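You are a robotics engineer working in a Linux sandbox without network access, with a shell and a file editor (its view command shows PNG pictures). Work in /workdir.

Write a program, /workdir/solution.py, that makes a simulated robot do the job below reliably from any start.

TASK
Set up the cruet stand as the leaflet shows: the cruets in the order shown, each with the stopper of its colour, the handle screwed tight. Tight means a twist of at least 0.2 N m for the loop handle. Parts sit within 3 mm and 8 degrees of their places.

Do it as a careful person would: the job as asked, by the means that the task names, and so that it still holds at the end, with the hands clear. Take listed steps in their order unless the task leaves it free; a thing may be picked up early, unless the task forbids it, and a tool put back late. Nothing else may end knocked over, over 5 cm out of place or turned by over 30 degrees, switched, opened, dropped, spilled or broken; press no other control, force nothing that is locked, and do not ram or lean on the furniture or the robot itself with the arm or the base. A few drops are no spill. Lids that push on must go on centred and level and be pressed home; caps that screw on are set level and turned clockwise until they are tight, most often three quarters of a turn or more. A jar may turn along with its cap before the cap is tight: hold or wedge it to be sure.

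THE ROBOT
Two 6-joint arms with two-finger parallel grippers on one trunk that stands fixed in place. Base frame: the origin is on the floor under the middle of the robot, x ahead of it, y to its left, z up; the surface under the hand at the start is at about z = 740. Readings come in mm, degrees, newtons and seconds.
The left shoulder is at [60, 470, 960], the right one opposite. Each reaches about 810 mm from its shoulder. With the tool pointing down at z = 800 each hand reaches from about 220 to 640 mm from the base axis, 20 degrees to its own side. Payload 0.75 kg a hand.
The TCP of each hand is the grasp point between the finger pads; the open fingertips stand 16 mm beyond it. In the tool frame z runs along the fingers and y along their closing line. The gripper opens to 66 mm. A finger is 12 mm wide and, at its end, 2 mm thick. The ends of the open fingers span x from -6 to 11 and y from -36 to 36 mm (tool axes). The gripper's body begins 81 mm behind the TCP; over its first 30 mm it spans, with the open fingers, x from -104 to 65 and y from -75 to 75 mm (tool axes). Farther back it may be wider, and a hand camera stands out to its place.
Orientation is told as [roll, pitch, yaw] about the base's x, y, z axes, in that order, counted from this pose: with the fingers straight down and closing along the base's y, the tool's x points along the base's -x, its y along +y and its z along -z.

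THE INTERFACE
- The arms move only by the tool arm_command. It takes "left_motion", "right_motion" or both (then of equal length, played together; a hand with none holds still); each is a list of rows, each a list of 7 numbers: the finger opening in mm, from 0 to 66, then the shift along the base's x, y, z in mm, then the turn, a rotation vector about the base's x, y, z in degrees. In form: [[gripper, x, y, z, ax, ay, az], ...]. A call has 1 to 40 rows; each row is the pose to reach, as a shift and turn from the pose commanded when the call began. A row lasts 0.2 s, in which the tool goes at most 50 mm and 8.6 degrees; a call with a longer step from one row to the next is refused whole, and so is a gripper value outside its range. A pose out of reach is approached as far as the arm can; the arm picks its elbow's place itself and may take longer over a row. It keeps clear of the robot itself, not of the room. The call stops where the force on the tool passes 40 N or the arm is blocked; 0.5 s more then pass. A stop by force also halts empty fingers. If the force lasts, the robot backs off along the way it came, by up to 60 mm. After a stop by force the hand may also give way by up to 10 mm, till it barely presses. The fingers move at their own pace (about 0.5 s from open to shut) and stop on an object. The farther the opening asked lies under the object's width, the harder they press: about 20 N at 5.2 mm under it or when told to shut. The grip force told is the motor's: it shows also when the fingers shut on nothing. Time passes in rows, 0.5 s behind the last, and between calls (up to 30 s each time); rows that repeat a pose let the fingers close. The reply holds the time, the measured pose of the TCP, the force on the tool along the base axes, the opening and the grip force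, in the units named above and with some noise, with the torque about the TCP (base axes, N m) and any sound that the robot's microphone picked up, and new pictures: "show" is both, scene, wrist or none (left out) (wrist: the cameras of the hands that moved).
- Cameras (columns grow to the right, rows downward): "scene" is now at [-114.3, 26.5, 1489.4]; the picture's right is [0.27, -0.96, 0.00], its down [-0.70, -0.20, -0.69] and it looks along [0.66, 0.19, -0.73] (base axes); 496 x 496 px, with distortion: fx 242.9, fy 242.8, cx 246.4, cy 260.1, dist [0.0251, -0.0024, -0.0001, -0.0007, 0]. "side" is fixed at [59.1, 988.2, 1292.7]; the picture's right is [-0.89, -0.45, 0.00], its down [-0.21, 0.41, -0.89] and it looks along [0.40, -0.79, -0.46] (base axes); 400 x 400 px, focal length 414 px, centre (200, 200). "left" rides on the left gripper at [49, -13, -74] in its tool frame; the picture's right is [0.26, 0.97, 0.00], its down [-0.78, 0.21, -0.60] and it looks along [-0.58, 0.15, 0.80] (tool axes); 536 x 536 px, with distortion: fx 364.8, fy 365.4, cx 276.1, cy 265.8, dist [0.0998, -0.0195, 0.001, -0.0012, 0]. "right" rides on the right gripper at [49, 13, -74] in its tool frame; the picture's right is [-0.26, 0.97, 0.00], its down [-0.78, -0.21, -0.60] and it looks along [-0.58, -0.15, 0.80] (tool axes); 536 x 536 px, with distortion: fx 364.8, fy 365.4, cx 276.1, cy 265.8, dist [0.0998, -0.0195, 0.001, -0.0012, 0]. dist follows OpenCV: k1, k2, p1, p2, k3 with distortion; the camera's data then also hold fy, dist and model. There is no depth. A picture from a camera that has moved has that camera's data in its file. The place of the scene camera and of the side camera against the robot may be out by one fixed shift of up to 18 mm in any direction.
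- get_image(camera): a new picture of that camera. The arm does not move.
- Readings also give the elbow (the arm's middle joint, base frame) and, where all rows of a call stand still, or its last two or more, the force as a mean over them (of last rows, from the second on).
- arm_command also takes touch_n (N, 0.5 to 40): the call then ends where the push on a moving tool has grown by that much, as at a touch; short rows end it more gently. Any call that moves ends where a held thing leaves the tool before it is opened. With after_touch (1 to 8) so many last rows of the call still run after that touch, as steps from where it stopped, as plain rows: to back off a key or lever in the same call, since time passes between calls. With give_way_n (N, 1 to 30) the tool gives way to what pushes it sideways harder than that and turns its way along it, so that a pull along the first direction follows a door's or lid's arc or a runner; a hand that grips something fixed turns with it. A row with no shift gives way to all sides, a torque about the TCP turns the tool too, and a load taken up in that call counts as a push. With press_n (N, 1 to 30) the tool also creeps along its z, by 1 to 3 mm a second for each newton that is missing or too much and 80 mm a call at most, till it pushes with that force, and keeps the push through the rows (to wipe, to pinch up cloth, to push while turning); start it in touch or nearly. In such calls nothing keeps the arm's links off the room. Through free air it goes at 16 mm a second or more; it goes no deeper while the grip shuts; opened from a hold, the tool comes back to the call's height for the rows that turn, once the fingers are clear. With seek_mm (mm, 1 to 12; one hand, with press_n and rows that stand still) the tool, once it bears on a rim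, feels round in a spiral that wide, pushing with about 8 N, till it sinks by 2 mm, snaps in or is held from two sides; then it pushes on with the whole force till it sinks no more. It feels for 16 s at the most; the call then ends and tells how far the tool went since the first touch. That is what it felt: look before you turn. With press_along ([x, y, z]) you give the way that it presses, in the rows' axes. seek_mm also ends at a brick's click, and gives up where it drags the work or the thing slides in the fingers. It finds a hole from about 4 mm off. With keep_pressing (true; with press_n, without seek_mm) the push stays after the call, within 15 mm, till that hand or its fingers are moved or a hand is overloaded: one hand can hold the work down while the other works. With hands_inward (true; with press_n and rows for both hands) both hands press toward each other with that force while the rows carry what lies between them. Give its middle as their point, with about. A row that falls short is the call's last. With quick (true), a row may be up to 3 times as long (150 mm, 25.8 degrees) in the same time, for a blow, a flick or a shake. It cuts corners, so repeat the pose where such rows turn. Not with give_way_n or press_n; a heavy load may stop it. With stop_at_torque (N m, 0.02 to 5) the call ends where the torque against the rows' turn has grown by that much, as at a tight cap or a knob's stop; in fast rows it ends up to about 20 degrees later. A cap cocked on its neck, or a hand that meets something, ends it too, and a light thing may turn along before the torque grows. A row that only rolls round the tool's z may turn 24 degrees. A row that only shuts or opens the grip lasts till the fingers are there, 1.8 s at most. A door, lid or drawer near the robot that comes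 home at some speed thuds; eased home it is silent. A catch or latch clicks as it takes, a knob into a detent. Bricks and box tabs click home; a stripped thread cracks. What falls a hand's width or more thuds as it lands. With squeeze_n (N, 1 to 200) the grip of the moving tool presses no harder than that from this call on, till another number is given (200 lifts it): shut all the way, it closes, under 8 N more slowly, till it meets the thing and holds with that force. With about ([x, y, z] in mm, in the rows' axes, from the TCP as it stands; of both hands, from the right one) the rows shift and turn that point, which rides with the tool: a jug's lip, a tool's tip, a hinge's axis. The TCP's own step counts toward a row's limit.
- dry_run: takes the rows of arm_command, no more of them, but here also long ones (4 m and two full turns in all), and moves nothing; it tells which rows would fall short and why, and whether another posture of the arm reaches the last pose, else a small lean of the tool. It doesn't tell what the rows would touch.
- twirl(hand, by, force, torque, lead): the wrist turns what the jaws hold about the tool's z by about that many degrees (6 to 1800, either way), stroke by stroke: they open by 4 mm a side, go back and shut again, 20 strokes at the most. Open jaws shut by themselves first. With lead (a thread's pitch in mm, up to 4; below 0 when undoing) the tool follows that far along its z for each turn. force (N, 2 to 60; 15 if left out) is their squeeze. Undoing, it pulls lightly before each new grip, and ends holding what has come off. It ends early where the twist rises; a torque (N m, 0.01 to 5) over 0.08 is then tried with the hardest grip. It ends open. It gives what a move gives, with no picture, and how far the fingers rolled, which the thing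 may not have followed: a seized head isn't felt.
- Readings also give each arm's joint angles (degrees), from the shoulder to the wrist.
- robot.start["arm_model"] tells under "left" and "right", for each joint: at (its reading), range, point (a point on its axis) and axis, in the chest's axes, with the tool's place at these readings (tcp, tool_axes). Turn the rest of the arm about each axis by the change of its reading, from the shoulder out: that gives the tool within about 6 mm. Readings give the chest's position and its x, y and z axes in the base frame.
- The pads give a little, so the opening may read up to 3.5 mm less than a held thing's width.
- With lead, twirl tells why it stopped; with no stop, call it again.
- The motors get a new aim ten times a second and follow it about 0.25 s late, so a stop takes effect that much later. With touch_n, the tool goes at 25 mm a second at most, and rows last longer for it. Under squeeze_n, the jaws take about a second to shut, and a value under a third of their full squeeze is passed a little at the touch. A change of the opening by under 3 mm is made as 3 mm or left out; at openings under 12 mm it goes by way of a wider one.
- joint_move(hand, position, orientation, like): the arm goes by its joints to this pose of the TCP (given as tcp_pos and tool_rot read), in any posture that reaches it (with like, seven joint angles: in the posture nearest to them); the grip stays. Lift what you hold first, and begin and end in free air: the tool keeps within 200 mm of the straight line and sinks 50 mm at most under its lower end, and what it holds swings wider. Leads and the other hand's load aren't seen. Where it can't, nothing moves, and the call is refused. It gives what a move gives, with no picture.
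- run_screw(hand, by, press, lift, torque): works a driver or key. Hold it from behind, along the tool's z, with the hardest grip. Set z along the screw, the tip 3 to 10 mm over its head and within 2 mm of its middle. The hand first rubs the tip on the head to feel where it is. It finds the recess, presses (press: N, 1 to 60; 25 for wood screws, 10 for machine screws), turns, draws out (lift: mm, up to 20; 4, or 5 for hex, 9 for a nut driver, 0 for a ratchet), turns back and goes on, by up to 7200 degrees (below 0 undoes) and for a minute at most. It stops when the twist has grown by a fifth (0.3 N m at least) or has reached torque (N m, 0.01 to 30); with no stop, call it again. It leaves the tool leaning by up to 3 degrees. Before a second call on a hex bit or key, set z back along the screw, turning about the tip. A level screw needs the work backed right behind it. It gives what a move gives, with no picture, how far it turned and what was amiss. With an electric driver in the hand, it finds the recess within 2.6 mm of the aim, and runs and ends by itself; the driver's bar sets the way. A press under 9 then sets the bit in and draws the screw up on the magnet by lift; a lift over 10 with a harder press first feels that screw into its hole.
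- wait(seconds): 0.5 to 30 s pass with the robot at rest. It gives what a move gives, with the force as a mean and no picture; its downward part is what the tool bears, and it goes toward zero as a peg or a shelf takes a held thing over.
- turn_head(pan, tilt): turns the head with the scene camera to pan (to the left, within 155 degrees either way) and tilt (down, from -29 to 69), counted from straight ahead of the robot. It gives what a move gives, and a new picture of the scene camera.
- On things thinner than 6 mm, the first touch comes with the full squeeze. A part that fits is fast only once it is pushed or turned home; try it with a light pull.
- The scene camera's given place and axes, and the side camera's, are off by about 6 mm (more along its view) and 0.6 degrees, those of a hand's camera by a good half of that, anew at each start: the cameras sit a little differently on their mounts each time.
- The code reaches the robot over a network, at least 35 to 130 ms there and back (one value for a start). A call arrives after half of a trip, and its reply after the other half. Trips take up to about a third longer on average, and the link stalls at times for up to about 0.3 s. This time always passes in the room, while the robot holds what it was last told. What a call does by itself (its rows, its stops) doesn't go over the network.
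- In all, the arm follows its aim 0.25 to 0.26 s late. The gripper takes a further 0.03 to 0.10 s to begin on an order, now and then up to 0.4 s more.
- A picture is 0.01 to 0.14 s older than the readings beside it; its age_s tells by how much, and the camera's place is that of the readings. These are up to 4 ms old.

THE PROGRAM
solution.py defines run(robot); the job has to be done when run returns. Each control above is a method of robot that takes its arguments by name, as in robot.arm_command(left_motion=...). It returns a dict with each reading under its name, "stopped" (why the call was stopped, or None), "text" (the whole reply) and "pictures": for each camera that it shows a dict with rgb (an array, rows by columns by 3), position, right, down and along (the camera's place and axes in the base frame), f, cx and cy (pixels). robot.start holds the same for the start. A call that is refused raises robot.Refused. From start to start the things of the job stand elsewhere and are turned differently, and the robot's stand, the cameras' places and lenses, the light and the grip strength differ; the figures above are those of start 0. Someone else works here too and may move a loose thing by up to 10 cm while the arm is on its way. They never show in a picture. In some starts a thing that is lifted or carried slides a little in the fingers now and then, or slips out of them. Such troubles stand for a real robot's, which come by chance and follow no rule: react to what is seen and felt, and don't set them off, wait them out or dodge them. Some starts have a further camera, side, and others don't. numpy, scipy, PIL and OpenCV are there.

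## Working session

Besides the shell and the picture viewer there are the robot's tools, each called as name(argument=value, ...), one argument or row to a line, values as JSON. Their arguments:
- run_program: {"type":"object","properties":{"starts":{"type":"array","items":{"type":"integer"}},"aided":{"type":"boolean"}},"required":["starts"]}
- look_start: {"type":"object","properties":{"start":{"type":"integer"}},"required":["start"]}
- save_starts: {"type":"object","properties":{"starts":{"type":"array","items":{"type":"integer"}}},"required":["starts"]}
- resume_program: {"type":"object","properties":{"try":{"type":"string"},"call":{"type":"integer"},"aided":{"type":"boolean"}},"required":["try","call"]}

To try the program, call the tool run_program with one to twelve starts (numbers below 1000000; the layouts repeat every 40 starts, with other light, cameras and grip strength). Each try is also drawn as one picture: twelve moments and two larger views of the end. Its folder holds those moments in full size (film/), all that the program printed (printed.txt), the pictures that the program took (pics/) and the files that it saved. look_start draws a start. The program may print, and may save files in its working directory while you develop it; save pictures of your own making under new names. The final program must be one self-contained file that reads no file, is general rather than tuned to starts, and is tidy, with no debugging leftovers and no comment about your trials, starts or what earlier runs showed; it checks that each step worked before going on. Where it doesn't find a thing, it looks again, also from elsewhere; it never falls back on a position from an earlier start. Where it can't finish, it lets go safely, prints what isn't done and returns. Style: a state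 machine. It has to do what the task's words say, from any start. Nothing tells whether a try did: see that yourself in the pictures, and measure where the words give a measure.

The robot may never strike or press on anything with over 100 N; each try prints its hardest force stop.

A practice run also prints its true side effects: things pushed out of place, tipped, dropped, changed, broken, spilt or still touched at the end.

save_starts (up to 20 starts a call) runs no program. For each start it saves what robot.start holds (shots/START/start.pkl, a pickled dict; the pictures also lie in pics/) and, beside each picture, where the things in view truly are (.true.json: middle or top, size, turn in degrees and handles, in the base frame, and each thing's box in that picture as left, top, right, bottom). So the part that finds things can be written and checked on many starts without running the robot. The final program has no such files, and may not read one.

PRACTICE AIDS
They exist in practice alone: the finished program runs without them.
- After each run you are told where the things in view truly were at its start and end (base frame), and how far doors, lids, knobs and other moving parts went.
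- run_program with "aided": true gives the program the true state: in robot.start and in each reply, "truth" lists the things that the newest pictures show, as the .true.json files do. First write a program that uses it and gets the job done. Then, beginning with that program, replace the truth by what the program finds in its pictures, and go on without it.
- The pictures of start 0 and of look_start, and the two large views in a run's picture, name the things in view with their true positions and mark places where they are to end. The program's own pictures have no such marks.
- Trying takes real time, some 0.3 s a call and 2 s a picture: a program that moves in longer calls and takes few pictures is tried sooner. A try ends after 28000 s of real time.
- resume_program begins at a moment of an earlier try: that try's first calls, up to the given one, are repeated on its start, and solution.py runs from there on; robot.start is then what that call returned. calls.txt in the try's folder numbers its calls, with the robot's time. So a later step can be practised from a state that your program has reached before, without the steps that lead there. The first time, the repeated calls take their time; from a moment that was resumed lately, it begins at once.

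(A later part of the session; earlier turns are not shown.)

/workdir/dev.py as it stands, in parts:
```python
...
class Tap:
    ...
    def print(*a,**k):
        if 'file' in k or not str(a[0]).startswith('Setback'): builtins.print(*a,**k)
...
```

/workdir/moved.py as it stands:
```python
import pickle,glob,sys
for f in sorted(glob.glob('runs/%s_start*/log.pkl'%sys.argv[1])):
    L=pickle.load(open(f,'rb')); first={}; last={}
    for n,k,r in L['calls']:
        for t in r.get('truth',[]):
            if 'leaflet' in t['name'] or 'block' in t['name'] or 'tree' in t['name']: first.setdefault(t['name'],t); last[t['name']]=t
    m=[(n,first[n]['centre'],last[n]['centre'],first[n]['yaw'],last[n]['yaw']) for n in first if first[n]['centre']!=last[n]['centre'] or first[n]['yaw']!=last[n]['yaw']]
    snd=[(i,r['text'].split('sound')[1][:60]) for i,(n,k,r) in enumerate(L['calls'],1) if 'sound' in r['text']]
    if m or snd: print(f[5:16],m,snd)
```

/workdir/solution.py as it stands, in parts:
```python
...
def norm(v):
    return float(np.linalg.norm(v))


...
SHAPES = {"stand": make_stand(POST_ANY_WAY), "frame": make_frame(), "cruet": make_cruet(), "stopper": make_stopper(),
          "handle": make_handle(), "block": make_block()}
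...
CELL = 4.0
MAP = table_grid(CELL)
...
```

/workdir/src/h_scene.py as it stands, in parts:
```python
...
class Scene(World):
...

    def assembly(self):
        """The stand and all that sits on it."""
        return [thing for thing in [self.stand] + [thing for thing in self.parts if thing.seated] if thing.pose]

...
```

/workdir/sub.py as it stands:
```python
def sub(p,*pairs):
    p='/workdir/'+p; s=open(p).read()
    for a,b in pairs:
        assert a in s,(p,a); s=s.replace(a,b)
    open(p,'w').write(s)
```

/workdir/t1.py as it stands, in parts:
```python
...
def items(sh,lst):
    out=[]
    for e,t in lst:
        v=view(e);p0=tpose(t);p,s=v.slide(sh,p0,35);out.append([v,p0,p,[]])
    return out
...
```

run_program(
  starts=[226,315,316,317,318,319,320,321,322,323,324,325],
  aided=true,
)

```text
start 226: the program ran to its end; ended at 1180 s after 657 calls; force stops 0; side effects: none; picture: runs/041_start226/film.png
truly, at the start (base frame, mm): cruet stand middle [501.0, 60.0, 778.0], turned -109.0 degrees; ring frame middle [498.0, 271.0, 751.0], turned -68.0 degrees; pink cruet middle [627.0, -107.0, 785.0], turned 51.0 degrees; pink stopper middle [612.0, -372.0, 759.0], turned -111.0 degrees; green cruet middle [543.0, -115.0, 785.0], turned -80.0 degrees; green stopper middle [417.0, -100.0, 759.0], turned -7.0 degrees; yellow cruet middle [559.0, -253.0, 785.0], turned 93.0 degrees; yellow stopper middle [371.0, -401.0, 759.0], turned 149.0 degrees; blue cruet middle [494.0, -195.0, 785.0], turned -98.0 degrees; blue stopper middle [561.0, -378.0, 759.0], turned 100.0 degrees; loop handle middle [323.0, -68.0, 746.0], turned 55.0 degrees; drilled stopper block middle [395.0, -225.0, 752.0], turned -90.0 degrees
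truly, at the end (base frame, mm): cruet stand middle [414.0, 114.0, 778.0], turned -109.0 degrees; ring frame middle [414.0, 114.0, 793.0], turned -16.0 degrees; pink cruet middle [392.0, 155.0, 801.0], turned 126.0 degrees; pink stopper middle [392.0, 155.0, 851.0], turned 6.0 degrees; green cruet middle [373.0, 91.0, 801.0], turned 7.0 degrees; green stopper middle [373.0, 91.0, 851.0], turned -51.0 degrees; yellow cruet middle [436.0, 73.0, 801.0], turned 98.0 degrees; yellow stopper middle [437.0, 74.0, 851.0], turned 120.0 degrees; blue cruet middle [455.0, 137.0, 801.0], turned -161.0 degrees; blue stopper middle [455.0, 137.0, 851.0], turned 107.0 degrees; loop handle middle [414.0, 114.0, 855.0], turned 176.0 degrees; large tree tier middle [500.0, -540.0, 770.0], turned -79.0 degrees; drilled stopper block middle [395.0, -225.0, 752.0], turned -90.0 degrees; medium tree tier middle [410.0, -700.0, 769.0], turned -79.0 degrees; pointed tree top middle [560.0, -700.0, 771.0], turned -79.0 degrees
No way to go on was found; looking again.
The handle took a twist of 0.41 N m.
The cruet stand is set up.
calls 657 pics 158 clock 1180 real 1175 moves 21 surveys 3

start 315: the program ran to its end; ended at 1080 s after 598 calls; force stops 0; side effects: none; picture: runs/041_start315/film.png
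truly, at the start (base frame, mm): cruet stand middle [450.0, 115.0, 778.0], turned -90.0 degrees; ring frame middle [488.0, 327.0, 751.0], turned -54.0 degrees; pink cruet middle [579.0, -122.0, 785.0], turned 50.0 degrees; pink stopper middle [428.0, -86.0, 759.0], turned 103.0 degrees; green cruet middle [288.0, -101.0, 785.0], turned -170.0 degrees; green stopper middle [328.0, 58.0, 759.0], turned 158.0 degrees; yellow cruet middle [574.0, 5.0, 785.0], turned 60.0 degrees; yellow stopper middle [465.0, 1.0, 759.0], turned -126.0 degrees; blue cruet middle [457.0, -279.0, 785.0], turned 156.0 degrees; blue stopper middle [295.0, -174.0, 759.0], turned -49.0 degrees; loop handle middle [332.0, 213.0, 749.0], turned 175.0 degrees; drilled stopper block middle [345.0, -125.0, 752.0], turned -90.0 degrees; large tree tier middle [450.0, -440.0, 770.0], turned -79.0 degrees
truly, at the end (base frame, mm): cruet stand middle [450.0, 115.0, 778.0], turned -90.0 degrees; ring frame middle [450.0, 115.0, 793.0], turned -1.0 degrees; pink cruet middle [418.0, 147.0, 801.0], turned 126.0 degrees; pink stopper middle [417.0, 147.0, 851.0], turned 74.0 degrees; green cruet middle [417.0, 81.0, 801.0], turned -172.0 degrees; green stopper middle [417.0, 81.0, 851.0], turned 99.0 degrees; yellow cruet middle [483.0, 81.0, 801.0], turned 4.0 degrees; yellow stopper middle [483.0, 81.0, 851.0], turned -156.0 degrees; blue cruet middle [484.0, 147.0, 801.0], turned -171.0 degrees; blue stopper middle [484.0, 147.0, 851.0], turned -27.0 degrees; loop handle middle [450.0, 115.0, 855.0], turned -172.0 degrees; large tree tier middle [450.0, -440.0, 770.0], turned -79.0 degrees; medium tree tier middle [360.0, -600.0, 769.0], turned -79.0 degrees; pointed tree top middle [510.0, -600.0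, 771.0], turned -79.0 degrees; drilled stopper block middle [345.0, -125.0, 752.0], turned -90.0 degrees; tree leaflet middle [723.0, -531.0, 873.0], turned -90.0 degrees
The handle took a twist of 0.39 N m.
The cruet stand is set up.
calls 598 pics 139 clock 1080 real 1155 moves 18 surveys 2

start 316: the program ran to its end; ended at 1236 s after 719 calls; force stops 0; side effects: none; picture: runs/041_start316/film.png
truly, at the start (base frame, mm): cruet stand middle [448.0, 88.0, 778.0], turned -90.0 degrees; ring frame middle [411.0, 291.0, 751.0], turned -145.0 degrees; pink cruet middle [416.0, -63.0, 785.0], turned 128.0 degrees; pink stopper middle [569.0, -1.0, 759.0], turned 166.0 degrees; green cruet middle [554.0, -65.0, 785.0], turned -179.0 degrees; green stopper middle [528.0, -185.0, 759.0], turned 177.0 degrees; yellow cruet middle [282.0, -157.0, 785.0], turned -21.0 degrees; yellow stopper middle [319.0, -271.0, 759.0], turned -122.0 degrees; blue cruet middle [465.0, -137.0, 785.0], turned 28.0 degrees; blue stopper middle [501.0, -226.0, 759.0], turned 131.0 degrees; loop handle middle [306.0, 125.0, 749.0], turned -153.0 degrees; drilled stopper block middle [345.0, -125.0, 752.0], turned -90.0 degrees; large tree tier middle [450.0, -440.0, 770.0], turned -79.0 degrees; candelabra leaflet middle [726.0, -99.0, 873.0], turned 90.0 degrees; pointed tree top middle [510.0, -600.0, 771.0], turned -79.0 degrees; medium tree tier middle [360.0, -600.0, 769.0], turned -79.0 degrees
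truly, at the end (base frame, mm): cruet stand middle [448.0, 88.0, 778.0], turned -91.0 degrees; ring frame middle [448.0, 88.0, 793.0], turned 87.0 degrees; pink cruet middle [417.0, 123.0, 801.0], turned -143.0 degrees; pink stopper middle [417.0, 123.0, 851.0], turned -178.0 degrees; green cruet middle [413.0, 57.0, 801.0], turned -118.0 degrees; green stopper middle [413.0, 57.0, 851.0], turned 177.0 degrees; yellow cruet middle [479.0, 53.0, 801.0], turned 60.0 degrees; yellow stopper middle [479.0, 53.0, 851.0], turned 163.0 degrees; blue cruet middle [483.0, 119.0, 801.0], turned -8.0 degrees; blue stopper middle [483.0, 119.0, 851.0], turned 176.0 degrees; loop handle middle [448.0, 88.0, 855.0], turned -174.0 degrees; large tree tier middle [450.0, -440.0, 770.0], turned -79.0 degrees; medium tree tier middle [360.0, -600.0, 769.0], turned -79.0 degrees; pointed tree top middle [510.0, -600.0, 771.0], turned -79.0 degrees; tree leaflet middle [723.0, -531.0, 873.0], turned -90.0 degrees; drilled stopper block middle [345.0, -125.0, 752.0], turned -90.0 degrees
The handle took a twist of 0.41 N m.
The cruet stand is set up.
calls 719 pics 156 clock 1236 real 1183 moves 21 surveys 3

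start 317: the program ran to its end; ended at 1271 s after 673 calls; force stops 0; side effects: none; picture: runs/041_start317/film.png
truly, at the start (base frame, mm): cruet stand middle [483.0, 97.0, 778.0], turned -84.0 degrees; ring frame middle [343.0, 351.0, 751.0], turned -177.0 degrees; pink cruet middle [568.0, -151.0, 785.0], turned -78.0 degrees; pink stopper middle [469.0, -251.0, 759.0], turned -179.0 degrees; green cruet middle [521.0, -73.0, 785.0], turned 91.0 degrees; green stopper middle [533.0, -314.0, 759.0], turned 86.0 degrees; yellow cruet middle [308.0, -300.0, 785.0], turned 103.0 degrees; yellow stopper middle [506.0, 262.0, 759.0], turned 14.0 degrees; blue cruet middle [434.0, -168.0, 785.0], turned -171.0 degrees; blue stopper middle [368.0, 43.0, 759.0], turned 44.0 degrees; loop handle middle [340.0, 220.0, 749.0], turned -178.0 degrees; drilled stopper block middle [345.0, -125.0, 752.0], turned -90.0 degrees
truly, at the end (base frame, mm): cruet stand middle [478.0, 155.0, 778.0], turned -75.0 degrees; ring frame middle [478.0, 155.0, 793.0], turned 101.0 degrees; pink cruet middle [439.0, 181.0, 801.0], turned 23.0 degrees; pink stopper middle [440.0, 181.0, 851.0], turned -105.0 degrees; green cruet middle [452.0, 117.0, 801.0], turned 163.0 degrees; green stopper middle [452.0, 117.0, 851.0], turned -169.0 degrees; yellow cruet middle [517.0, 130.0, 801.0], turned -142.0 degrees; yellow stopper middle [516.0, 130.0, 851.0], turned 59.0 degrees; blue cruet middle [504.0, 194.0, 801.0], turned 158.0 degrees; blue stopper middle [505.0, 194.0, 851.0], turned 14.0 degrees; loop handle middle [478.0, 155.0, 855.0], turned 175.0 degrees; large tree tier middle [450.0, -440.0, 770.0], turned -79.0 degrees; medium tree tier middle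 [360.0, -600.0, 769.0], turned -79.0 degrees; pointed tree top middle [510.0, -600.0, 771.0], turned -79.0 degrees; tree leaflet middle [723.0, -531.0, 873.0], turned -90.0 degrees; cruet leaflet middle [724.0, 329.0, 873.0], turned -90.0 degrees
The handle took a twist of 0.46 N m.
The cruet stand is set up.
calls 673 pics 164 clock 1270 real 1245 moves 21 surveys 2

start 318: the program ran to its end; ended at 1057 s after 576 calls; force stops 0; side effects: none; picture: runs/041_start318/film.png
truly, at the start (base frame, mm): cruet stand middle [507.0, 87.0, 778.0], turned -85.0 degrees; ring frame middle [487.0, 402.0, 751.0], turned -60.0 degrees; pink cruet middle [552.0, -169.0, 785.0], turned -134.0 degrees; pink stopper middle [523.0, -104.0, 759.0], turned 172.0 degrees; green cruet middle [344.0, 20.0, 785.0], turned 87.0 degrees; green stopper middle [287.0, -217.0, 759.0], turned -107.0 degrees; yellow cruet middle [574.0, -275.0, 785.0], turned 120.0 degrees; yellow stopper middle [400.0, -60.0, 759.0], turned 37.0 degrees; blue cruet middle [374.0, -282.0, 785.0], turned 62.0 degrees; blue stopper middle [342.0, 93.0, 759.0], turned 90.0 degrees; loop handle middle [342.0, 194.0, 749.0], turned -93.0 degrees; drilled stopper block middle [345.0, -125.0, 752.0], turned -90.0 degrees; large tree tier middle [450.0, -440.0, 770.0], turned -79.0 degrees
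truly, at the end (base frame, mm): cruet stand middle [495.0, 162.0, 778.0], turned -89.0 degrees; ring frame middle [495.0, 162.0, 793.0], turned -89.0 degrees; pink cruet middle [461.0, 194.0, 801.0], turned -114.0 degrees; pink stopper middle [461.0, 194.0, 851.0], turned 142.0 degrees; green cruet middle [463.0, 128.0, 801.0], turned 102.0 degrees; green stopper middle [463.0, 129.0, 851.0], turned 135.0 degrees; yellow cruet middle [528.0, 129.0, 801.0], turned -135.0 degrees; yellow stopper middle [529.0, 129.0, 851.0], turned -7.0 degrees; blue cruet middle [527.0, 196.0, 801.0], turned 37.0 degrees; blue stopper middle [527.0, 196.0, 851.0], turned -179.0 degrees; loop handle middle [495.0, 162.0, 855.0], turned -179.0 degrees; large tree tier middle [450.0, -440.0, 770.0], turned -79.0 degrees; medium tree tier middle [360.0, -600.0, 769.0], turned -79.0 degrees; pointed tree top middle [510.0, -600.0, 771.0], turned -79.0 degrees; tree leaflet middle [723.0, -531.0, 873.0], turned -90.0 degrees; cruet leaflet middle [731.0, 334.0, 873.0], turned -91.0 degrees
The handle took a twist of 0.35 N m.
The cruet stand is set up.
calls 576 pics 139 clock 1057 real 1115 moves 18 surveys 1

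start 319: the program ran to its end; ended at 942 s after 536 calls; force stops 0; side effects: none; picture: runs/041_start319/film.png
truly, at the start (base frame, mm): cruet stand middle [381.0, 67.0, 778.0], turned 179.0 degrees; ring frame middle [391.0, 266.0, 751.0], turned -164.0 degrees; pink cruet middle [528.0, -183.0, 785.0], turned 32.0 degrees; pink stopper middle [284.0, 175.0, 759.0], turned 80.0 degrees; green cruet middle [503.0, 23.0, 785.0], turned -106.0 degrees; green stopper middle [284.0, -243.0, 759.0], turned -173.0 degrees; yellow cruet middle [280.0, -129.0, 785.0], turned -79.0 degrees; yellow stopper middle [461.0, -111.0, 759.0], turned 24.0 degrees; blue cruet middle [441.0, -53.0, 785.0], turned -92.0 degrees; blue stopper middle [540.0, -31.0, 759.0], turned 136.0 degrees; loop handle middle [518.0, 127.0, 749.0], turned 131.0 degrees; drilled stopper block middle [345.0, -175.0, 752.0], turned -90.0 degrees; cruet leaflet middle [715.0, 281.0, 873.0], turned -89.0 degrees; large tree tier middle [450.0, -490.0, 770.0], turned -79.0 degrees
truly, at the end (base frame, mm): cruet stand middle [381.0, 67.0, 778.0], turned 178.0 degrees; ring frame middle [380.0, 67.0, 793.0], turned 178.0 degrees; pink cruet middle [349.0, 101.0, 801.0], turned 138.0 degrees; pink stopper middle [349.0, 101.0, 851.0], turned 35.0 degrees; green cruet middle [346.0, 35.0, 801.0], turned -157.0 degrees; green stopper middle [346.0, 35.0, 851.0], turned 71.0 degrees; yellow cruet middle [412.0, 33.0, 801.0], turned 16.0 degrees; yellow stopper middle [412.0, 33.0, 851.0], turned 114.0 degrees; blue cruet middle [415.0, 99.0, 801.0], turned -19.0 degrees; blue stopper middle [415.0, 98.0, 851.0], turned 135.0 degrees; loop handle middle [381.0, 67.0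, 855.0], turned 160.0 degrees; large tree tier middle [450.0, -490.0, 770.0], turned -79.0 degrees; medium tree tier middle [360.0, -650.0, 769.0], turned -79.0 degrees; pointed tree top middle [510.0, -650.0, 771.0], turned -79.0 degrees; drilled stopper block middle [345.0, -175.0, 752.0], turned -90.0 degrees; cruet leaflet middle [715.0, 281.0, 873.0], turned -89.0 degrees
The handle took a twist of 0.47 N m.
The cruet stand is set up.
calls 536 pics 120 clock 942 real 1050 moves 14 surveys 1

start 320: the program ran to its end; ended at 940 s after 480 calls; force stops 0; side effects: none; picture: runs/041_start320/film.png
truly, at the start (base frame, mm): cruet stand middle [309.0, 272.0, 778.0], turned 158.0 degrees; ring frame middle [420.0, 485.0, 751.0], turned 85.0 degrees; pink cruet middle [403.0, -87.0, 785.0], turned 58.0 degrees; pink stopper middle [275.0, 104.0, 759.0], turned -178.0 degrees; green cruet middle [471.0, -196.0, 785.0], turned 62.0 degrees; green stopper middle [307.0, -162.0, 759.0], turned 56.0 degrees; yellow cruet middle [519.0, -19.0, 785.0], turned -21.0 degrees; yellow stopper middle [473.0, 161.0, 759.0], turned -74.0 degrees; blue cruet middle [397.0, 17.0, 785.0], turned -131.0 degrees; blue stopper middle [521.0, 56.0, 759.0], turned 54.0 degrees; loop handle middle [377.0, 88.0, 749.0], turned 31.0 degrees; drilled stopper block middle [295.0, -25.0, 752.0], turned -90.0 degrees; large tree tier middle [400.0, -340.0, 770.0], turned -79.0 degrees; candelabra leaflet middle [676.0, 1.0, 873.0], turned 90.0 degrees
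truly, at the end (base frame, mm): cruet stand middle [309.0, 272.0, 778.0], turned 158.0 degrees; ring frame middle [309.0, 272.0, 793.0], turned -23.0 degrees; pink cruet middle [292.0, 315.0, 801.0], turned 6.0 degrees; pink stopper middle [291.0, 316.0, 851.0], turned -179.0 degrees; green cruet middle [266.0, 255.0, 801.0], turned -98.0 degrees; green stopper middle [266.0, 255.0, 851.0], turned 21.0 degrees; yellow cruet middle [326.0, 229.0, 801.0], turned -80.0 degrees; yellow stopper middle [326.0, 229.0, 851.0], turned -74.0 degrees; blue cruet middle [352.0, 290.0, 801.0], turned -40.0 degrees; blue stopper middle [352.0, 290.0, 851.0], turned -55.0 degrees; loop handle middle [309.0, 272.0, 855.0], turned 11.0 degrees; medium tree tier middle [310.0, -500.0, 769.0], turned -79.0 degrees; pointed tree top middle [460.0, -500.0, 771.0], turned -79.0 degrees; large tree tier middle [400.0, -340.0, 770.0], turned -79.0 degrees; cruet leaflet middle [674.0, 429.0, 873.0], turned -90.0 degrees; tree leaflet middle [674.0, -431.0, 873.0], turned -90.0 degrees
The handle took a twist of 0.36 N m.
The cruet stand is set up.
calls 480 pics 116 clock 940 real 1044 moves 14 surveys 1

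start 321: the program ran to its end; ended at 1082 s after 603 calls; force stops 0; side effects: none; picture: runs/041_start321/film.png
truly, at the start (base frame, mm): cruet stand middle [568.0, 199.0, 778.0], turned 105.0 degrees; ring frame middle [553.0, 413.0, 751.0], turned -153.0 degrees; pink cruet middle [415.0, -117.0, 785.0], turned -141.0 degrees; pink stopper middle [429.0, 179.0, 759.0], turned 169.0 degrees; green cruet middle [658.0, -130.0, 785.0], turned 109.0 degrees; green stopper middle [405.0, 92.0, 759.0], turned -111.0 degrees; yellow cruet middle [398.0, -206.0, 785.0], turned 20.0 degrees; yellow stopper middle [608.0, -201.0, 759.0], turned -135.0 degrees; blue cruet middle [571.0, 53.0, 785.0], turned 170.0 degrees; blue stopper middle [554.0, -150.0, 750.0], turned -91.0 degrees; loop handle middle [386.0, 323.0, 749.0], turned 15.0 degrees; drilled stopper block middle [502.0, -73.0, 752.0], turned -89.0 degrees; large tree tier middle [550.0, -390.0, 770.0], turned -79.0 degrees
truly, at the end (base frame, mm): cruet stand middle [535.0, 226.0, 778.0], turned 105.0 degrees; ring frame middle [535.0, 226.0, 793.0], turned -76.0 degrees; pink cruet middle [495.0, 250.0, 801.0], turned -39.0 degrees; pink stopper middle [495.0, 249.0, 851.0], turned 137.0 degrees; green cruet middle [512.0, 186.0, 801.0], turned 109.0 degrees; green stopper middle [512.0, 186.0, 851.0], turned -152.0 degrees; yellow cruet middle [576.0, 202.0, 801.0], turned 19.0 degrees; yellow stopper middle [576.0, 202.0, 851.0], turned -166.0 degrees; blue cruet middle [559.0, 265.0, 801.0], turned -84.0 degrees; blue stopper middle [559.0, 265.0, 851.0], turned 165.0 degrees; loop handle middle [535.0, 226.0, 855.0], turned -160.0 degrees; medium tree tier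 middle [460.0, -550.0, 769.0], turned -79.0 degrees; large tree tier middle [550.0, -390.0, 770.0], turned -79.0 degrees; pointed tree top middle [610.0, -550.0, 771.0], turned -79.0 degrees
The handle took a twist of 0.39 N m.
The cruet stand is set up.
calls 603 pics 141 clock 1082 real 1156 moves 19 surveys 1

start 322: the program ran to its end; ended at 967 s after 503 calls; force stops 0; side effects: none; picture: runs/041_start322/film.png
truly, at the start (base frame, mm): cruet stand middle [397.0, 223.0, 778.0], turned 166.0 degrees; ring frame middle [382.0, 454.0, 751.0], turned -137.0 degrees; pink cruet middle [506.0, -141.0, 785.0], turned -34.0 degrees; pink stopper middle [428.0, -27.0, 759.0], turned 104.0 degrees; green cruet middle [431.0, 78.0, 785.0], turned -22.0 degrees; green stopper middle [293.0, -51.0, 759.0], turned -141.0 degrees; yellow cruet middle [546.0, 38.0, 785.0], turned 92.0 degrees; yellow stopper middle [566.0, 134.0, 759.0], turned -177.0 degrees; blue cruet middle [414.0, -219.0, 785.0], turned 157.0 degrees; blue stopper middle [567.0, -101.0, 759.0], turned 133.0 degrees; loop handle middle [337.0, 66.0, 749.0], turned 103.0 degrees; drilled stopper block middle [345.0, -75.0, 752.0], turned -90.0 degrees
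truly, at the end (base frame, mm): cruet stand middle [397.0, 223.0, 778.0], turned 166.0 degrees; ring frame middle [397.0, 223.0, 793.0], turned 164.0 degrees; pink cruet middle [376.0, 264.0, 801.0], turned 40.0 degrees; pink stopper middle [376.0, 264.0, 851.0], turned 74.0 degrees; green cruet middle [356.0, 201.0, 801.0], turned -51.0 degrees; green stopper middle [357.0, 201.0, 851.0], turned 144.0 degrees; yellow cruet middle [419.0, 183.0, 801.0], turned 12.0 degrees; yellow stopper middle [420.0, 183.0, 851.0], turned 77.0 degrees; blue cruet middle [438.0, 245.0, 801.0], turned -66.0 degrees; blue stopper middle [439.0, 245.0, 851.0], turned 179.0 degrees; loop handle middle [397.0, 223.0, 855.0], turned -148.0 degrees; large tree tier middle [450.0, -390.0, 770.0], turned -79.0 degrees; medium tree tier middle [360.0, -550.0, 769.0], turned -79.0 degrees; pointed tree top middle [510.0, -550.0, 771.0], turned -79.0 degrees; tree leaflet middle [724.0, -481.0, 873.0], turned -90.0 degrees; cruet leaflet middle [724.0, 379.0, 873.0], turned -90.0 degrees
The handle took a twist of 0.39 N m.
The cruet stand is set up.
calls 503 pics 129 clock 967 real 1088 moves 16 surveys 1

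start 323: the program ran to its end; ended at 1056 s after 548 calls; force stops 0; side effects: none; picture: runs/041_start323/film.png
truly, at the start (base frame, mm): cruet stand middle [509.0, 10.0, 778.0], turned 84.0 degrees; ring frame middle [495.0, 201.0, 751.0], turned 141.0 degrees; pink cruet middle [567.0, -271.0, 785.0], turned -89.0 degrees; pink stopper middle [355.0, -41.0, 759.0], turned -75.0 degrees; green cruet middle [566.0, -150.0, 785.0], turned 41.0 degrees; green stopper middle [498.0, -266.0, 759.0], turned -26.0 degrees; yellow cruet middle [553.0, -365.0, 785.0], turned -33.0 degrees; yellow stopper middle [288.0, -326.0, 759.0], turned 53.0 degrees; blue cruet middle [443.0, -334.0, 785.0], turned 13.0 degrees; blue stopper middle [289.0, -278.0, 759.0], turned 116.0 degrees; loop handle middle [345.0, 255.0, 749.0], turned 163.0 degrees; drilled stopper block middle [345.0, -225.0, 752.0], turned -90.0 degrees; large tree tier middle [450.0, -540.0, 770.0], turned -79.0 degrees; candelabra leaflet middle [726.0, -199.0, 873.0], turned 90.0 degrees; cruet leaflet middle [724.0, 229.0, 873.0], turned -90.0 degrees
truly, at the end (base frame, mm): cruet stand middle [384.0, 78.0, 778.0], turned 86.0 degrees; ring frame middle [384.0, 78.0, 793.0], turned -2.0 degrees; pink cruet middle [353.0, 112.0, 801.0], turned 26.0 degrees; pink stopper middle [353.0, 112.0, 851.0], turned -132.0 degrees; green cruet middle [350.0, 47.0, 801.0], turned 144.0 degrees; green stopper middle [350.0, 47.0, 851.0], turned -50.0 degrees; yellow cruet middle [416.0, 45.0, 801.0], turned 104.0 degrees; yellow stopper middle [416.0, 44.0, 851.0], turned -68.0 degrees; blue cruet middle [419.0, 110.0, 801.0], turned 144.0 degrees; blue stopper middle [419.0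, 110.0, 851.0], turned -112.0 degrees; loop handle middle [384.0, 78.0, 855.0], turned 160.0 degrees; large tree tier middle [450.0, -540.0, 770.0], turned -79.0 degrees; drilled stopper block middle [345.0, -225.0, 752.0], turned -90.0 degrees; medium tree tier middle [360.0, -700.0, 769.0], turned -79.0 degrees; pointed tree top middle [510.0, -700.0, 771.0], turned -79.0 degrees; tree leaflet middle [723.0, -631.0, 873.0], turned -90.0 degrees
The handle took a twist of 0.39 N m.
The cruet stand is set up.
calls 548 pics 132 clock 1056 real 1111 moves 17 surveys 2

start 324: the program ran to its end; ended at 1281 s after 703 calls; force stops 0; side effects: none; picture: runs/041_start324/film.png
truly, at the start (base frame, mm): cruet stand middle [471.0, 93.0, 778.0], turned -76.0 degrees; ring frame middle [496.0, 320.0, 751.0], turned 62.0 degrees; pink cruet middle [413.0, -124.0, 785.0], turned -57.0 degrees; pink stopper middle [285.0, -288.0, 750.0], turned -81.0 degrees; green cruet middle [333.0, 62.0, 785.0], turned -120.0 degrees; green stopper middle [497.0, -57.0, 759.0], turned 73.0 degrees; yellow cruet middle [468.0, -196.0, 785.0], turned -86.0 degrees; yellow stopper middle [282.0, -171.0, 759.0], turned 86.0 degrees; blue cruet middle [319.0, 140.0, 785.0], turned -22.0 degrees; blue stopper middle [424.0, -348.0, 759.0], turned -6.0 degrees; loop handle middle [339.0, 251.0, 749.0], turned 121.0 degrees; drilled stopper block middle [345.0, -175.0, 752.0], turned -90.0 degrees; candelabra leaflet middle [726.0, -149.0, 873.0], turned 90.0 degrees; large tree tier middle [450.0, -490.0, 770.0], turned -79.0 degrees
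truly, at the end (base frame, mm): cruet stand middle [445.0, 130.0, 778.0], turned -75.0 degrees; ring frame middle [445.0, 130.0, 793.0], turned -76.0 degrees; pink cruet middle [405.0, 155.0, 801.0], turned 18.0 degrees; pink stopper middle [405.0, 155.0, 851.0], turned 166.0 degrees; green cruet middle [422.0, 91.0, 801.0], turned -111.0 degrees; green stopper middle [422.0, 91.0, 851.0], turned 58.0 degrees; yellow cruet middle [485.0, 107.0, 801.0], turned 39.0 degrees; yellow stopper middle [485.0, 107.0, 851.0], turned 42.0 degrees; blue cruet middle [469.0, 171.0, 801.0], turned 22.0 degrees; blue stopper middle [469.0, 171.0, 851.0], turned -65.0 degrees; loop handle middle [445.0, 130.0, 855.0], turned -172.0 degrees; large tree tier middle [450.0, -490.0, 770.0], turned -79.0 degrees; medium tree tier middle [360.0, -650.0, 769.0], turned -79.0 degrees; pointed tree top middle [510.0, -650.0, 771.0], turned -79.0 degrees; drilled stopper block middle [345.0, -175.0, 752.0], turned -90.0 degrees; tree leaflet middle [723.0, -581.0, 873.0], turned -90.0 degrees
The handle took a twist of 0.37 N m.
The cruet stand is set up.
calls 703 pics 155 clock 1281 real 1262 moves 21 surveys 1

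start 325: the program ran to its end; ended at 1408 s after 808 calls; force stops 0; side effects: none; picture: runs/041_start325/film.png
truly, at the start (base frame, mm): cruet stand middle [523.0, -42.0, 778.0], turned 6.0 degrees; ring frame middle [532.0, 121.0, 751.0], turned -179.0 degrees; pink cruet middle [454.0, -206.0, 785.0], turned 93.0 degrees; pink stopper middle [288.0, 1.0, 759.0], turned 164.0 degrees; green cruet middle [416.0, -287.0, 785.0], turned -116.0 degrees; green stopper middle [400.0, -57.0, 759.0], turned 11.0 degrees; yellow cruet middle [580.0, -164.0, 785.0], turned -93.0 degrees; yellow stopper middle [478.0, -275.0, 759.0], turned 36.0 degrees; blue cruet middle [394.0, 87.0, 785.0], turned -59.0 degrees; blue stopper middle [350.0, 15.0, 759.0], turned 154.0 degrees; loop handle middle [460.0, 270.0, 749.0], turned -120.0 degrees; drilled stopper block middle [345.0, -225.0, 752.0], turned -90.0 degrees
truly, at the end (base frame, mm): cruet stand middle [489.0, 137.0, 778.0], turned -2.0 degrees; ring frame middle [489.0, 138.0, 793.0], turned -2.0 degrees; pink cruet middle [457.0, 172.0, 801.0], turned 61.0 degrees; pink stopper middle [456.0, 172.0, 851.0], turned 135.0 degrees; green cruet middle [455.0, 106.0, 801.0], turned -162.0 degrees; green stopper middle [454.0, 106.0, 851.0], turned 101.0 degrees; yellow cruet middle [520.0, 103.0, 801.0], turned -129.0 degrees; yellow stopper middle [520.0, 104.0, 851.0], turned 36.0 degrees; blue cruet middle [523.0, 169.0, 801.0], turned 8.0 degrees; blue stopper middle [523.0, 170.0, 851.0], turned 137.0 degrees; loop handle middle [489.0, 137.0, 855.0], turned -163.0 degrees; large tree tier middle [450.0, -540.0, 770.0], turned -79.0 degrees; drilled stopper block middle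 [345.0, -225.0, 752.0], turned -90.0 degrees; medium tree tier middle [360.0, -700.0, 769.0], turned -79.0 degrees; pointed tree top middle [510.0, -700.0, 771.0], turned -79.0 degrees; cruet leaflet middle [724.0, 229.0, 873.0], turned -90.0 degrees
The handle took a twist of 0.39 N m.
The cruet stand is set up.
calls 808 pics 173 clock 1408 real 1266 moves 23 surveys 2
```

```bash
cd /workdir && cat sm.sh && for d in runs/041_start*; do echo "== $d"; grep -E "SETBACK|CRASH|lost|sought|withdraw" $d/trace.txt | cut -c1-130 | head -12; done
```

```text
#!/bin/bash
# sm.sh RUNPREFIX : the notable lines of each trace
for d in runs/$1_*; do echo "#### $d"; grep -E "SETBACK|CRASH|lost|sought|felt|-- withdraw|-- survey" $d/trace.txt | tail -n +2 | cut -c1-${W:-130}; done
== runs/041_start226
456/106    sought handle
456/106 -- withdraw T[323, -68] y55 t91 z731
481/118    lost handle
481/118 -- withdraw T[323, -68] y55 t91 z731
== runs/041_start315
414/93 -- withdraw T[337, 55] y12 t0 z740
419/95    lost blue stopper
419/95 -- withdraw T[304, 136] y22 t90 z738
516/126 !! SETBACK the handle did not go home
== runs/041_start316
155/42 !! SETBACK the left arm was stopped: stopped in row 4 (left hand): the held thing
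194/57 !! SETBACK the left arm was stopped: stopped in row 5 (left hand): the held thing
338/87 -- withdraw T[569, -1] y166 t0 z740
354/89 !! SETBACK the fingers met something over the pink stopper
== runs/041_start317
70/24    lost stand
70/24 !! SETBACK the stand is not where it was
88/26 !! SETBACK the frame met something over the table
== runs/041_start318
== runs/041_start319
188/45 !! SETBACK the yellow cruet did not go home
== runs/041_start320
== runs/041_start321
104/30 -- withdraw T[571, 53] y170 t0 z740
== runs/041_start322
== runs/041_start323
111/30 -- withdraw T[566, -150] y41 t0 z740
170/41 !! SETBACK the right arm was stopped: stopped in row 4 (right hand): the held thi
== runs/041_start324
350/83    sought yellow stopper
350/83    sought yellow stopper
350/83 -- withdraw T[289, -257] y63 t76 z734
== runs/041_start325
27/12    lost frame
27/12 -- withdraw T[482, 163] y-178 t0 z740
301/74 !! SETBACK the yellow cruet did not go home
```

```bash
cd /workdir && python3 moved.py 041 2>&1 | cut -c1-200 | tail -20
```

```text
(no output)
```

```bash
cd /workdir && cat tr.sh; echo "--- 315"; W=150 ./tr.sh 041_start315 385 445; echo "--- 317"; W=150 ./tr.sh 041_start317 23 125; echo "--- 324"; grep -n "yellow stopper\|pink stopper" runs/041_start324/trace.txt | cut -c1-160 | head -24
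```

```text
#!/bin/bash
# tr.sh RUN from to : trace lines between two call numbers
awk -F'[/ ]' -v a=${2:-0} -v b=${3:-99999} '$1>=a && $1<=b' runs/$1/trace.txt | cut -c1-${W:-190}
--- 315
391/90    after T[337, 55] y12 t0 z740 [339.7  56.3 760. ] False stand T[450, 115] y-90 t0 z740 ([453.2 116.3 740.3] 90.40)
391/90 == MOVE blue stopper left 15 300 cost 2.92 from [339.7  56.3 760. ]  to None None T[337, 55] y12 t0 z740
414/93 -- withdraw T[337, 55] y12 t0 z740
415/93 == MOVE blue stopper left 28 315 cost 3.98 from [339.5  56.9 759.9]  to None None T[337, 55] y12 t0 z740
419/95    missed blue stopper
419/95    missed blue stopper
419/95    find blue stopper False
419/95    lost blue stopper
419/95 -- withdraw T[304, 136] y22 t90 z738
420/95 -- survey 
440/105    find blue stopper ([299.8 155.3 749.7] True)
440/105 == MOVE blue stopper left 76 0 cost 8.91 from [307.5 136.8 749.9] lying to None None T[304, 136] y22 t90 z738
--- 317
23/10    find blue cruet ([ 427.7 -162.3  740. ] False)
23/10    find yellow cruet ([ 303.4 -294.3  740. ] False)
23/10    find green cruet ([518.5 -72.8 740. ] False)
23/10    find pink cruet ([ 564.7 -151.   740. ] False)
23/10    find stand ([479.9  96.1 740. ] False)
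23/10    find frame ([338.6 349.6 740. ] False)
23/10    find block ([ 341.3 -124.7  740. ] False)
23/10    find blue stopper ([364.4  41.1 740. ] False)
23/10    find yellow stopper ([501.4 261.2 740. ] False)
23/10    find green stopper ([ 530.2 -313.   740. ] False)
23/10    find pink stopper ([ 465.5 -250.   740. ] False)
23/10    find handle ([333.7 167.  753.1] True)
23/10 == MOVE stand left 0 30 cost 0.97 from [479.7  96.1 780. ]  to [445.3 125.  740. ] False T[483, 97] y-84 t0 z740
36/13 -- grip T[483, 97] y-84 t0 z740
36/13    grip stand [-0.3  0.9 -0.3]
37/13 -- slide T[483, 97] y-84 t0 z740
46/15    after T[450, 125] y-83 t0 z740 [446.7 123.9 780. ] False stand T[450, 125] y-83 t0 z740 ([446.7 123.9 740. ] -0.00)
46/15 -- study_post 
56/19 == MOVE frame left 15 90 cost 3.99 from [339.  349.6 750. ]  to None None T[343, 351] y-177 t0 z740
63/22 -- grip T[343, 351] y-177 t0 z740
63/22    grip frame [ 0.1 -0.2 -0.5]
67/23 -- carry T[338, 352] y-177 t1 z843
68/23 -- insert T[449, 127] y7 t1 z882
70/24    find stand False
70/24    lost stand
70/24 !! SETBACK the stand is not where it was
70/24    after T[449, 125] y6 t0 z852 None False stand T[475, 62] y-82 t0 z740 None
70/24 -- recover T[449, 125] y6 t0 z852
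74/25 -- carry T[447, 126] y6 t1 z913
75/25 -- set_down T[451, 126] y0 t0 z842
88/26 !! SETBACK the frame met something over the table
88/26    after T[456, 123] y1 t23 z740 None False stand T[475, 62] y-82 t0 z740 None
88/26 -- recover T[456, 123] y1 t23 z740
92/27 -- carry T[456, 125] y1 t21 z880
93/27 -- set_down T[421, 413] y90 t0 z844
104/29    after T[419, 413] y90 t0 z740 [414.7 411.8 750. ] False stand T[475, 62] y-82 t0 z740 None
104/29 -- survey 
124/39    find stand ([472.   60.4 740. ] False)
124/39 == MOVE stand left 20 270 cost 1.21 from [472.   60.5 780. ]  to [472.  150.4 740. ] False T[475, 62] y-82 t0 z740
--- 324
11:23/10    find yellow stopper ([ 283.4 -171.2  740. ] False)
13:23/10    find pink stopper ([ 306.  -284.8  750.3] True)
83:345/81 == MOVE yellow stopper left 38 285 cost 6.78 from [ 284.3 -172.2  760. ]  to None None T[282, -171] y86 t0 z740
84:350/83    missed yellow stopper
85:350/83    missed yellow stopper
86:350/83    find yellow stopper ([ 291.9 -275.   746.5] True)
87:350/83    sought yellow stopper
88:350/83    find yellow stopper ([ 291.9 -274.9  746.5] True)
89:350/83    sought yellow stopper
91:351/83 == MOVE yellow stopper right 90 0 cost 16.76 from [ 290.5 -255.4  750.9] lying to [328.6 -39.5 747.5] True T[289, -257] y63 t76 z734
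93:361/86    grip yellow stopper [-0.5  0.  -1. ]
97:376/89 == MOVE yellow stopper left -76 180 cost 11.59 from [339.6 -19.8 751.3] lying to [436.6 240.5 747.5] True T[338, -20] y138 t76 z732
99:398/92    grip yellow stopper [1.  1.5 0.6]
102:413/95    missed yellow stopper
104:414/95 == MOVE yellow stopper left 46 0 cost 5.51 from [457.  258.2 751.2] lying to None None T[456, 257] y171 t90 z736
106:425/98    grip yellow stopper [ 1.   0.  -1.4]
109:438/101    press yellow stopper [ 0.4 -0.1 15.6] [-0.3 -0.9  8.4]
110:440/101    press yellow stopper [-0.3 -0.9  8.4] [ 0.6 -1.5  0. ]
112:447/103 == MOVE pink stopper right -110 180 cost 14.12 from [ 285.4 -288.1  751. ] lying to [433.9 -77.2 747.5] True T[285, -288] y-81 t90 z735
114:456/106    grip pink stopper [ 0.6 -0.3 -1.5]
118:474/109 == MOVE pink stopper left -60 180 cost 7.94 from [422.  -60.1 750. ] lying to None None T[421, -61] y-151 t90 z735
120:493/112    grip pink stopper [1.  0.4 0.6]
123:504/115    press pink stopper [-0.5  0.4 14.9] [-0.  -0.4  5.6]
124:505/115    press pink stopper [-0.  -0.4  5.6] [ 2. -2.  0.]
```

```bash
cd /workdir && grep -n "^def \|^class \|    def " src/i_plan.py && sed -n '/^class Terrain/,/^def screwing_cost/p' src/i_plan.py | head -230
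```

```text
10:def lattice(first, second, first_z, second_z):
22:def hand_points(opening):
33:class Grasp:
38:    def __init__(self, height, depth, width, opening, pitch, seats=True, across=False):
45:    def askew(self, kind, skew):
53:    def at(self, pose):
58:    def fits(self, width):
84:def spun(pose, spin):
92:def spins(kind, pose):
99:def seat_spins(kind):
103:def posture_cost(q):
110:def stretch_cost(q):
115:class Terrain:
118:    def __init__(self, scene, apart=(), more=()):
125:    def grown(self, margin):
131:    def strikes(self, points):
136:    def crowding(self, points, touch=np.inf):
143:    def tool_cost(self, arm, tool, opening):
154:    def best_spin(self, arm, grip, opening, pose, options):
158:    def best_pick(self, arm, grasp, thing):
163:    def spots(self, radius, count=12):
174:class Move:
177:    def __init__(self, thing, arm, grasp, spin, destination, cost):
182:    def tool(self):
186:def waysides(kind, terrain):
195:def plan_move(thing, seat, terrain, arms, aside=None):
204:    def costs(pose, options):
224:def plan_stop(move, terrain):
239:def plan_turn(handle, terrain, arms):
250:def screwing_cost(arm, place, terrain):
258:def slide_ways(stand, scene, arm):
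277:def plan_slide(stand, way, terrain, arms):
279:    def cost(arm, grasp, spin):
class Terrain:
    """How high everything stands that a hand has to keep clear of."""

    def __init__(self, scene, apart=(), more=()):
        bodies = [(thing.shape, thing.pose) for thing in scene.things if thing.pose and thing not in apart]
        self.heights = np.max([scene.clutter, scene.leaflets]
                              + [relief(*body) for body in bodies + list(more)], axis=0).astype(np.float32)
        self.tight, self.roomy = self.grown(scene.margin), self.grown(16)
        self.free = ndimage.distance_transform_edt(np.pad(scene.on_table & (self.heights == 0), 1))[1:-1, 1:-1] * CELL

    def grown(self, margin):
        """The heights with a margin above and around everything."""
        kernel = cv2.getStructuringElement(cv2.MORPH_ELLIPSE, (int(2 * margin / CELL) + 1,) * 2)
        heights = cv2.dilate(self.heights, kernel)
        return TABLE + heights + margin * (heights > 0)

    def strikes(self, points):
        """Whether these points of a hand would be inside something."""
        heights = self.heights[cells(points)]
        return (points[:, 2] < TABLE + heights - 3)[heights > 0].sum() > 2

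    def crowding(self, points, touch=np.inf):
        """Nothing with room to spare, and more the nearer the points come to something."""
        where = cells(points)
        if (points[:, 2] < self.tight[where]).any() or ((points[:, 0] < BODY_FRONT) & (points[:, 2] < BODY_TOP)).any():
            return touch
        return np.count_nonzero(points[:, 2] < self.roomy[where]) ** 0.5 / 4

    def tool_cost(self, arm, tool, opening):
        """The cost of coming straight down to a tool pose."""
        low = arm.chain.inverse(tool)
        cost = posture_cost(low)
        if cost < np.inf:
            cost += stretch_cost(low) + self.crowding(tool(hand_points(opening)))
        if cost < np.inf:
            high = arm.chain.inverse(tool.raised(LIFT))
            cost += posture_cost(high) / 2 if high is not None and abs(high - low).max() < 60 else np.inf
        return cost

    def best_spin(self, arm, grip, opening, pose, options):
        """The least cost, and its spin, of having a thing at a pose with the tool at grip in the thing's frame."""
        return min((self.tool_cost(arm, spun(pose, spin) @ grip, opening), spin) for spin in options)

    def best_pick(self, arm, grasp, thing):
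        """The least cost, and its spin, of taking a thing where it rests."""
        return min((self.tool_cost(arm, grasp.at(spun(thing.pose, spin)), grasp.opening), spin)
                   for spin in spins(thing.kind, thing.pose))

    def spots(self, radius, count=12):
        """Roomy places on the table, the nearest to its middle first."""
        worth = np.minimum(self.free - radius, 35) - np.linalg.norm(MAP[..., :2] - [420, 100], axis=2) / 12
        worth[self.free < radius + 10] = -np.inf
        spots = []
        while len(spots) < count and worth.max() > -np.inf:
            spots.append(MAP[np.unravel_index(worth.argmax(), worth.shape)])
            worth[np.linalg.norm(MAP - spots[-1], axis=2) < 70] = -np.inf
        return spots


class Move:
    """One pick and place. Without a destination, the thing goes to its seat."""

    def __init__(self, thing, arm, grasp, spin, destination, cost):
        self.thing, self.arm, self.grasp, self.spin = thing, arm, grasp, spin
        self.destination, self.cost = destination, cost
        self.tries, self.origin, self.stop, self.false_stops = 0, None, None, []

    def tool(self):
        return self.grasp.at(spun(self.thing.pose, self.spin))


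def waysides(kind, terrain):
    """Poses in which a thing may be put down on its way."""
    stances = {"frame": [(yaw, False) for yaw in (0, 30, 60)],
               "handle": [(yaw, False) for yaw in (0, 45, 90, 135)]}.get(kind, [(0, False)])
    stances += [(yaw, True) for yaw in range(0, 360, 40) if kind in LYING]
    radius = {"frame": 70, "handle": 45, "cruet": 35, "stopper": 20}[kind]
    return [resting(kind, spot, yaw, lying) for spot in terrain.spots(radius) for yaw, lying in stances]


def plan_move(thing, seat, terrain, arms, aside=None):
    """The first move on the cheapest way to the seat, which may lead over a few stops on the table.

    With aside, a terrain, the thing is only to be put out of the way, at a stop that is free there."""
    picks = {(arm, grasp): terrain.best_pick(arm, grasp, thing)
             for arm in arms for grasp in GRASPS[thing.kind] if is_lying(thing.pose) or not grasp.skew}
    holds = [(arm, grasp) for (arm, grasp), (cost, _) in picks.items() if cost < np.inf or not grasp.skew]
    askew = np.array([bool(grasp.skew) for _, grasp in holds])

    def costs(pose, options):
        return np.array([(aside or terrain).best_spin(arm, grasp.hold, grasp.opening, pose, options)[0]
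                         if is_lying(pose) or not grasp.skew else np.inf for arm, grasp in holds])

    first = np.array([picks[hold][0] + FAILURE_COST * thing.failed_holds[hold] for hold in holds]) + SKEW_COST * askew
    onward = 2 * costs(seat, seat_spins(thing.kind)) + [grasp.seating_cost for _, grasp in holds]
    destinations = [None] * len(holds)
    if first.min() < np.inf and (aside or (first + onward).min() > STOP_COST + 2):
        stops = waysides(thing.kind, aside or terrain)
        table = np.reshape([costs(stop, spins(thing.kind, stop)) for stop in stops], (-1, len(holds)))
        for leg in range(3 if stops else 0):
            by_stop = table + (table + onward)[:, ~askew].min(1, keepdims=True) + STOP_COST
            for k in np.flatnonzero((by_stop.min(0) < onward) | bool(aside and leg == 2)):
                onward[k], destinations[k] = by_stop[:, k].min(), stops[by_stop[:, k].argmin()]
    k = np.argmin(first + onward)
    if (first + onward)[k] < np.inf and not (aside and destinations[k] is None):
        return Move(thing, *holds[k], picks[holds[k]][1], destinations[k], first[k] + onward[k])
    return None


def plan_stop(move, terrain):
    """The tool pose that rests a held thing on the table: at its planned stop, or at another, or where it was taken."""
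    thing, grip, planned = move.thing, move.thing.grip.inverse(), move.destination
    options = [(grip, waysides(thing.kind, terrain))]
    if planned and terrain.free[cells(planned(thing.shape.middle))] > 20:
        options = [(grip, [planned]), (move.grasp.hold, [planned] * is_lying(planned))] + options
    for hold, stops in options:
        tools = [(spun(stop, spin) @ hold, 3 * is_lying(stop)) for stop in stops for spin in spins(thing.kind, stop)]
        costs = [terrain.tool_cost(move.arm, tool, move.grasp.opening) + extra
                 if all(norm(tool.p - place) > 50 for place in move.false_stops) else np.inf for tool, extra in tools]
        if min(costs, default=np.inf) < np.inf:
            return tools[np.argmin(costs)][0]
    return move.origin


def plan_turn(handle, terrain, arms):
    """The best hold on the loop of a handle that is on the stud."""
    grasp = GRASPS["handle"][0]
    holds = [(*terrain.best_pick(arm, grasp, handle), arm) for arm in arms]
    cost, spin, arm = min(holds, key=lambda hold: hold[0])
    return Move(handle, arm, grasp, spin, None, cost) if cost < np.inf else None


STAND_RADIUS = 74.0


def screwing_cost(arm, place, terrain):
```

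```bash
cd /workdir && python3 - <<'E'
from sub import sub
sub('src/i_plan.py',
('''        self.free = ndimage.distance_transform_edt(np.pad(scene.on_table & (self.heights == 0), 1))[1:-1, 1:-1] * CELL
''','''        bare = scene.on_table & (self.heights == 0)
        for thing in scene.missing():  # it may stand anywhere near the place where it was missed
            bare &= np.linalg.norm((MAP - thing.false_places[-1])[..., :2], axis=2) > 100 + thing.shape.area ** 0.5 / 2
        self.free = ndimage.distance_transform_edt(np.pad(bare, 1))[1:-1, 1:-1] * CELL
'''))
sub('src/h_scene.py',
('''    def assembly(self):''','''    def missing(self):
        """The parts that were missed at their places and have not been found again."""
        held = [arm.held for arm in self.arms]
        return [thing for thing in self.parts if thing.false_places and not thing.pose and thing not in held]

    def assembly(self):'''))
E
python3 - <<'E'
from lib import *
print({k:round(s.area**.5/2) for k,s in SHAPES.items()})
E
./build.sh; awk 'length>120' solution.py | wc -l; python3 mock2.py "[4,7,9]" 0.1 2>&1 | grep -v -i "gimbal\|self.read" | tail -4; ./build.sh dev.py
```

```text
{'stand': 53, 'frame': 25, 'cruet': 29, 'stopper': 14, 'handle': 34, 'block': 16}
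0
4 744 36 9 ['Not done: the blue stopper is not in its place; the handle is not in its place; the handle is not tight']
7 753 34 11 ['The cruet stand is set up.']
9 894 43 17 ['The cruet stand is set up.']
```

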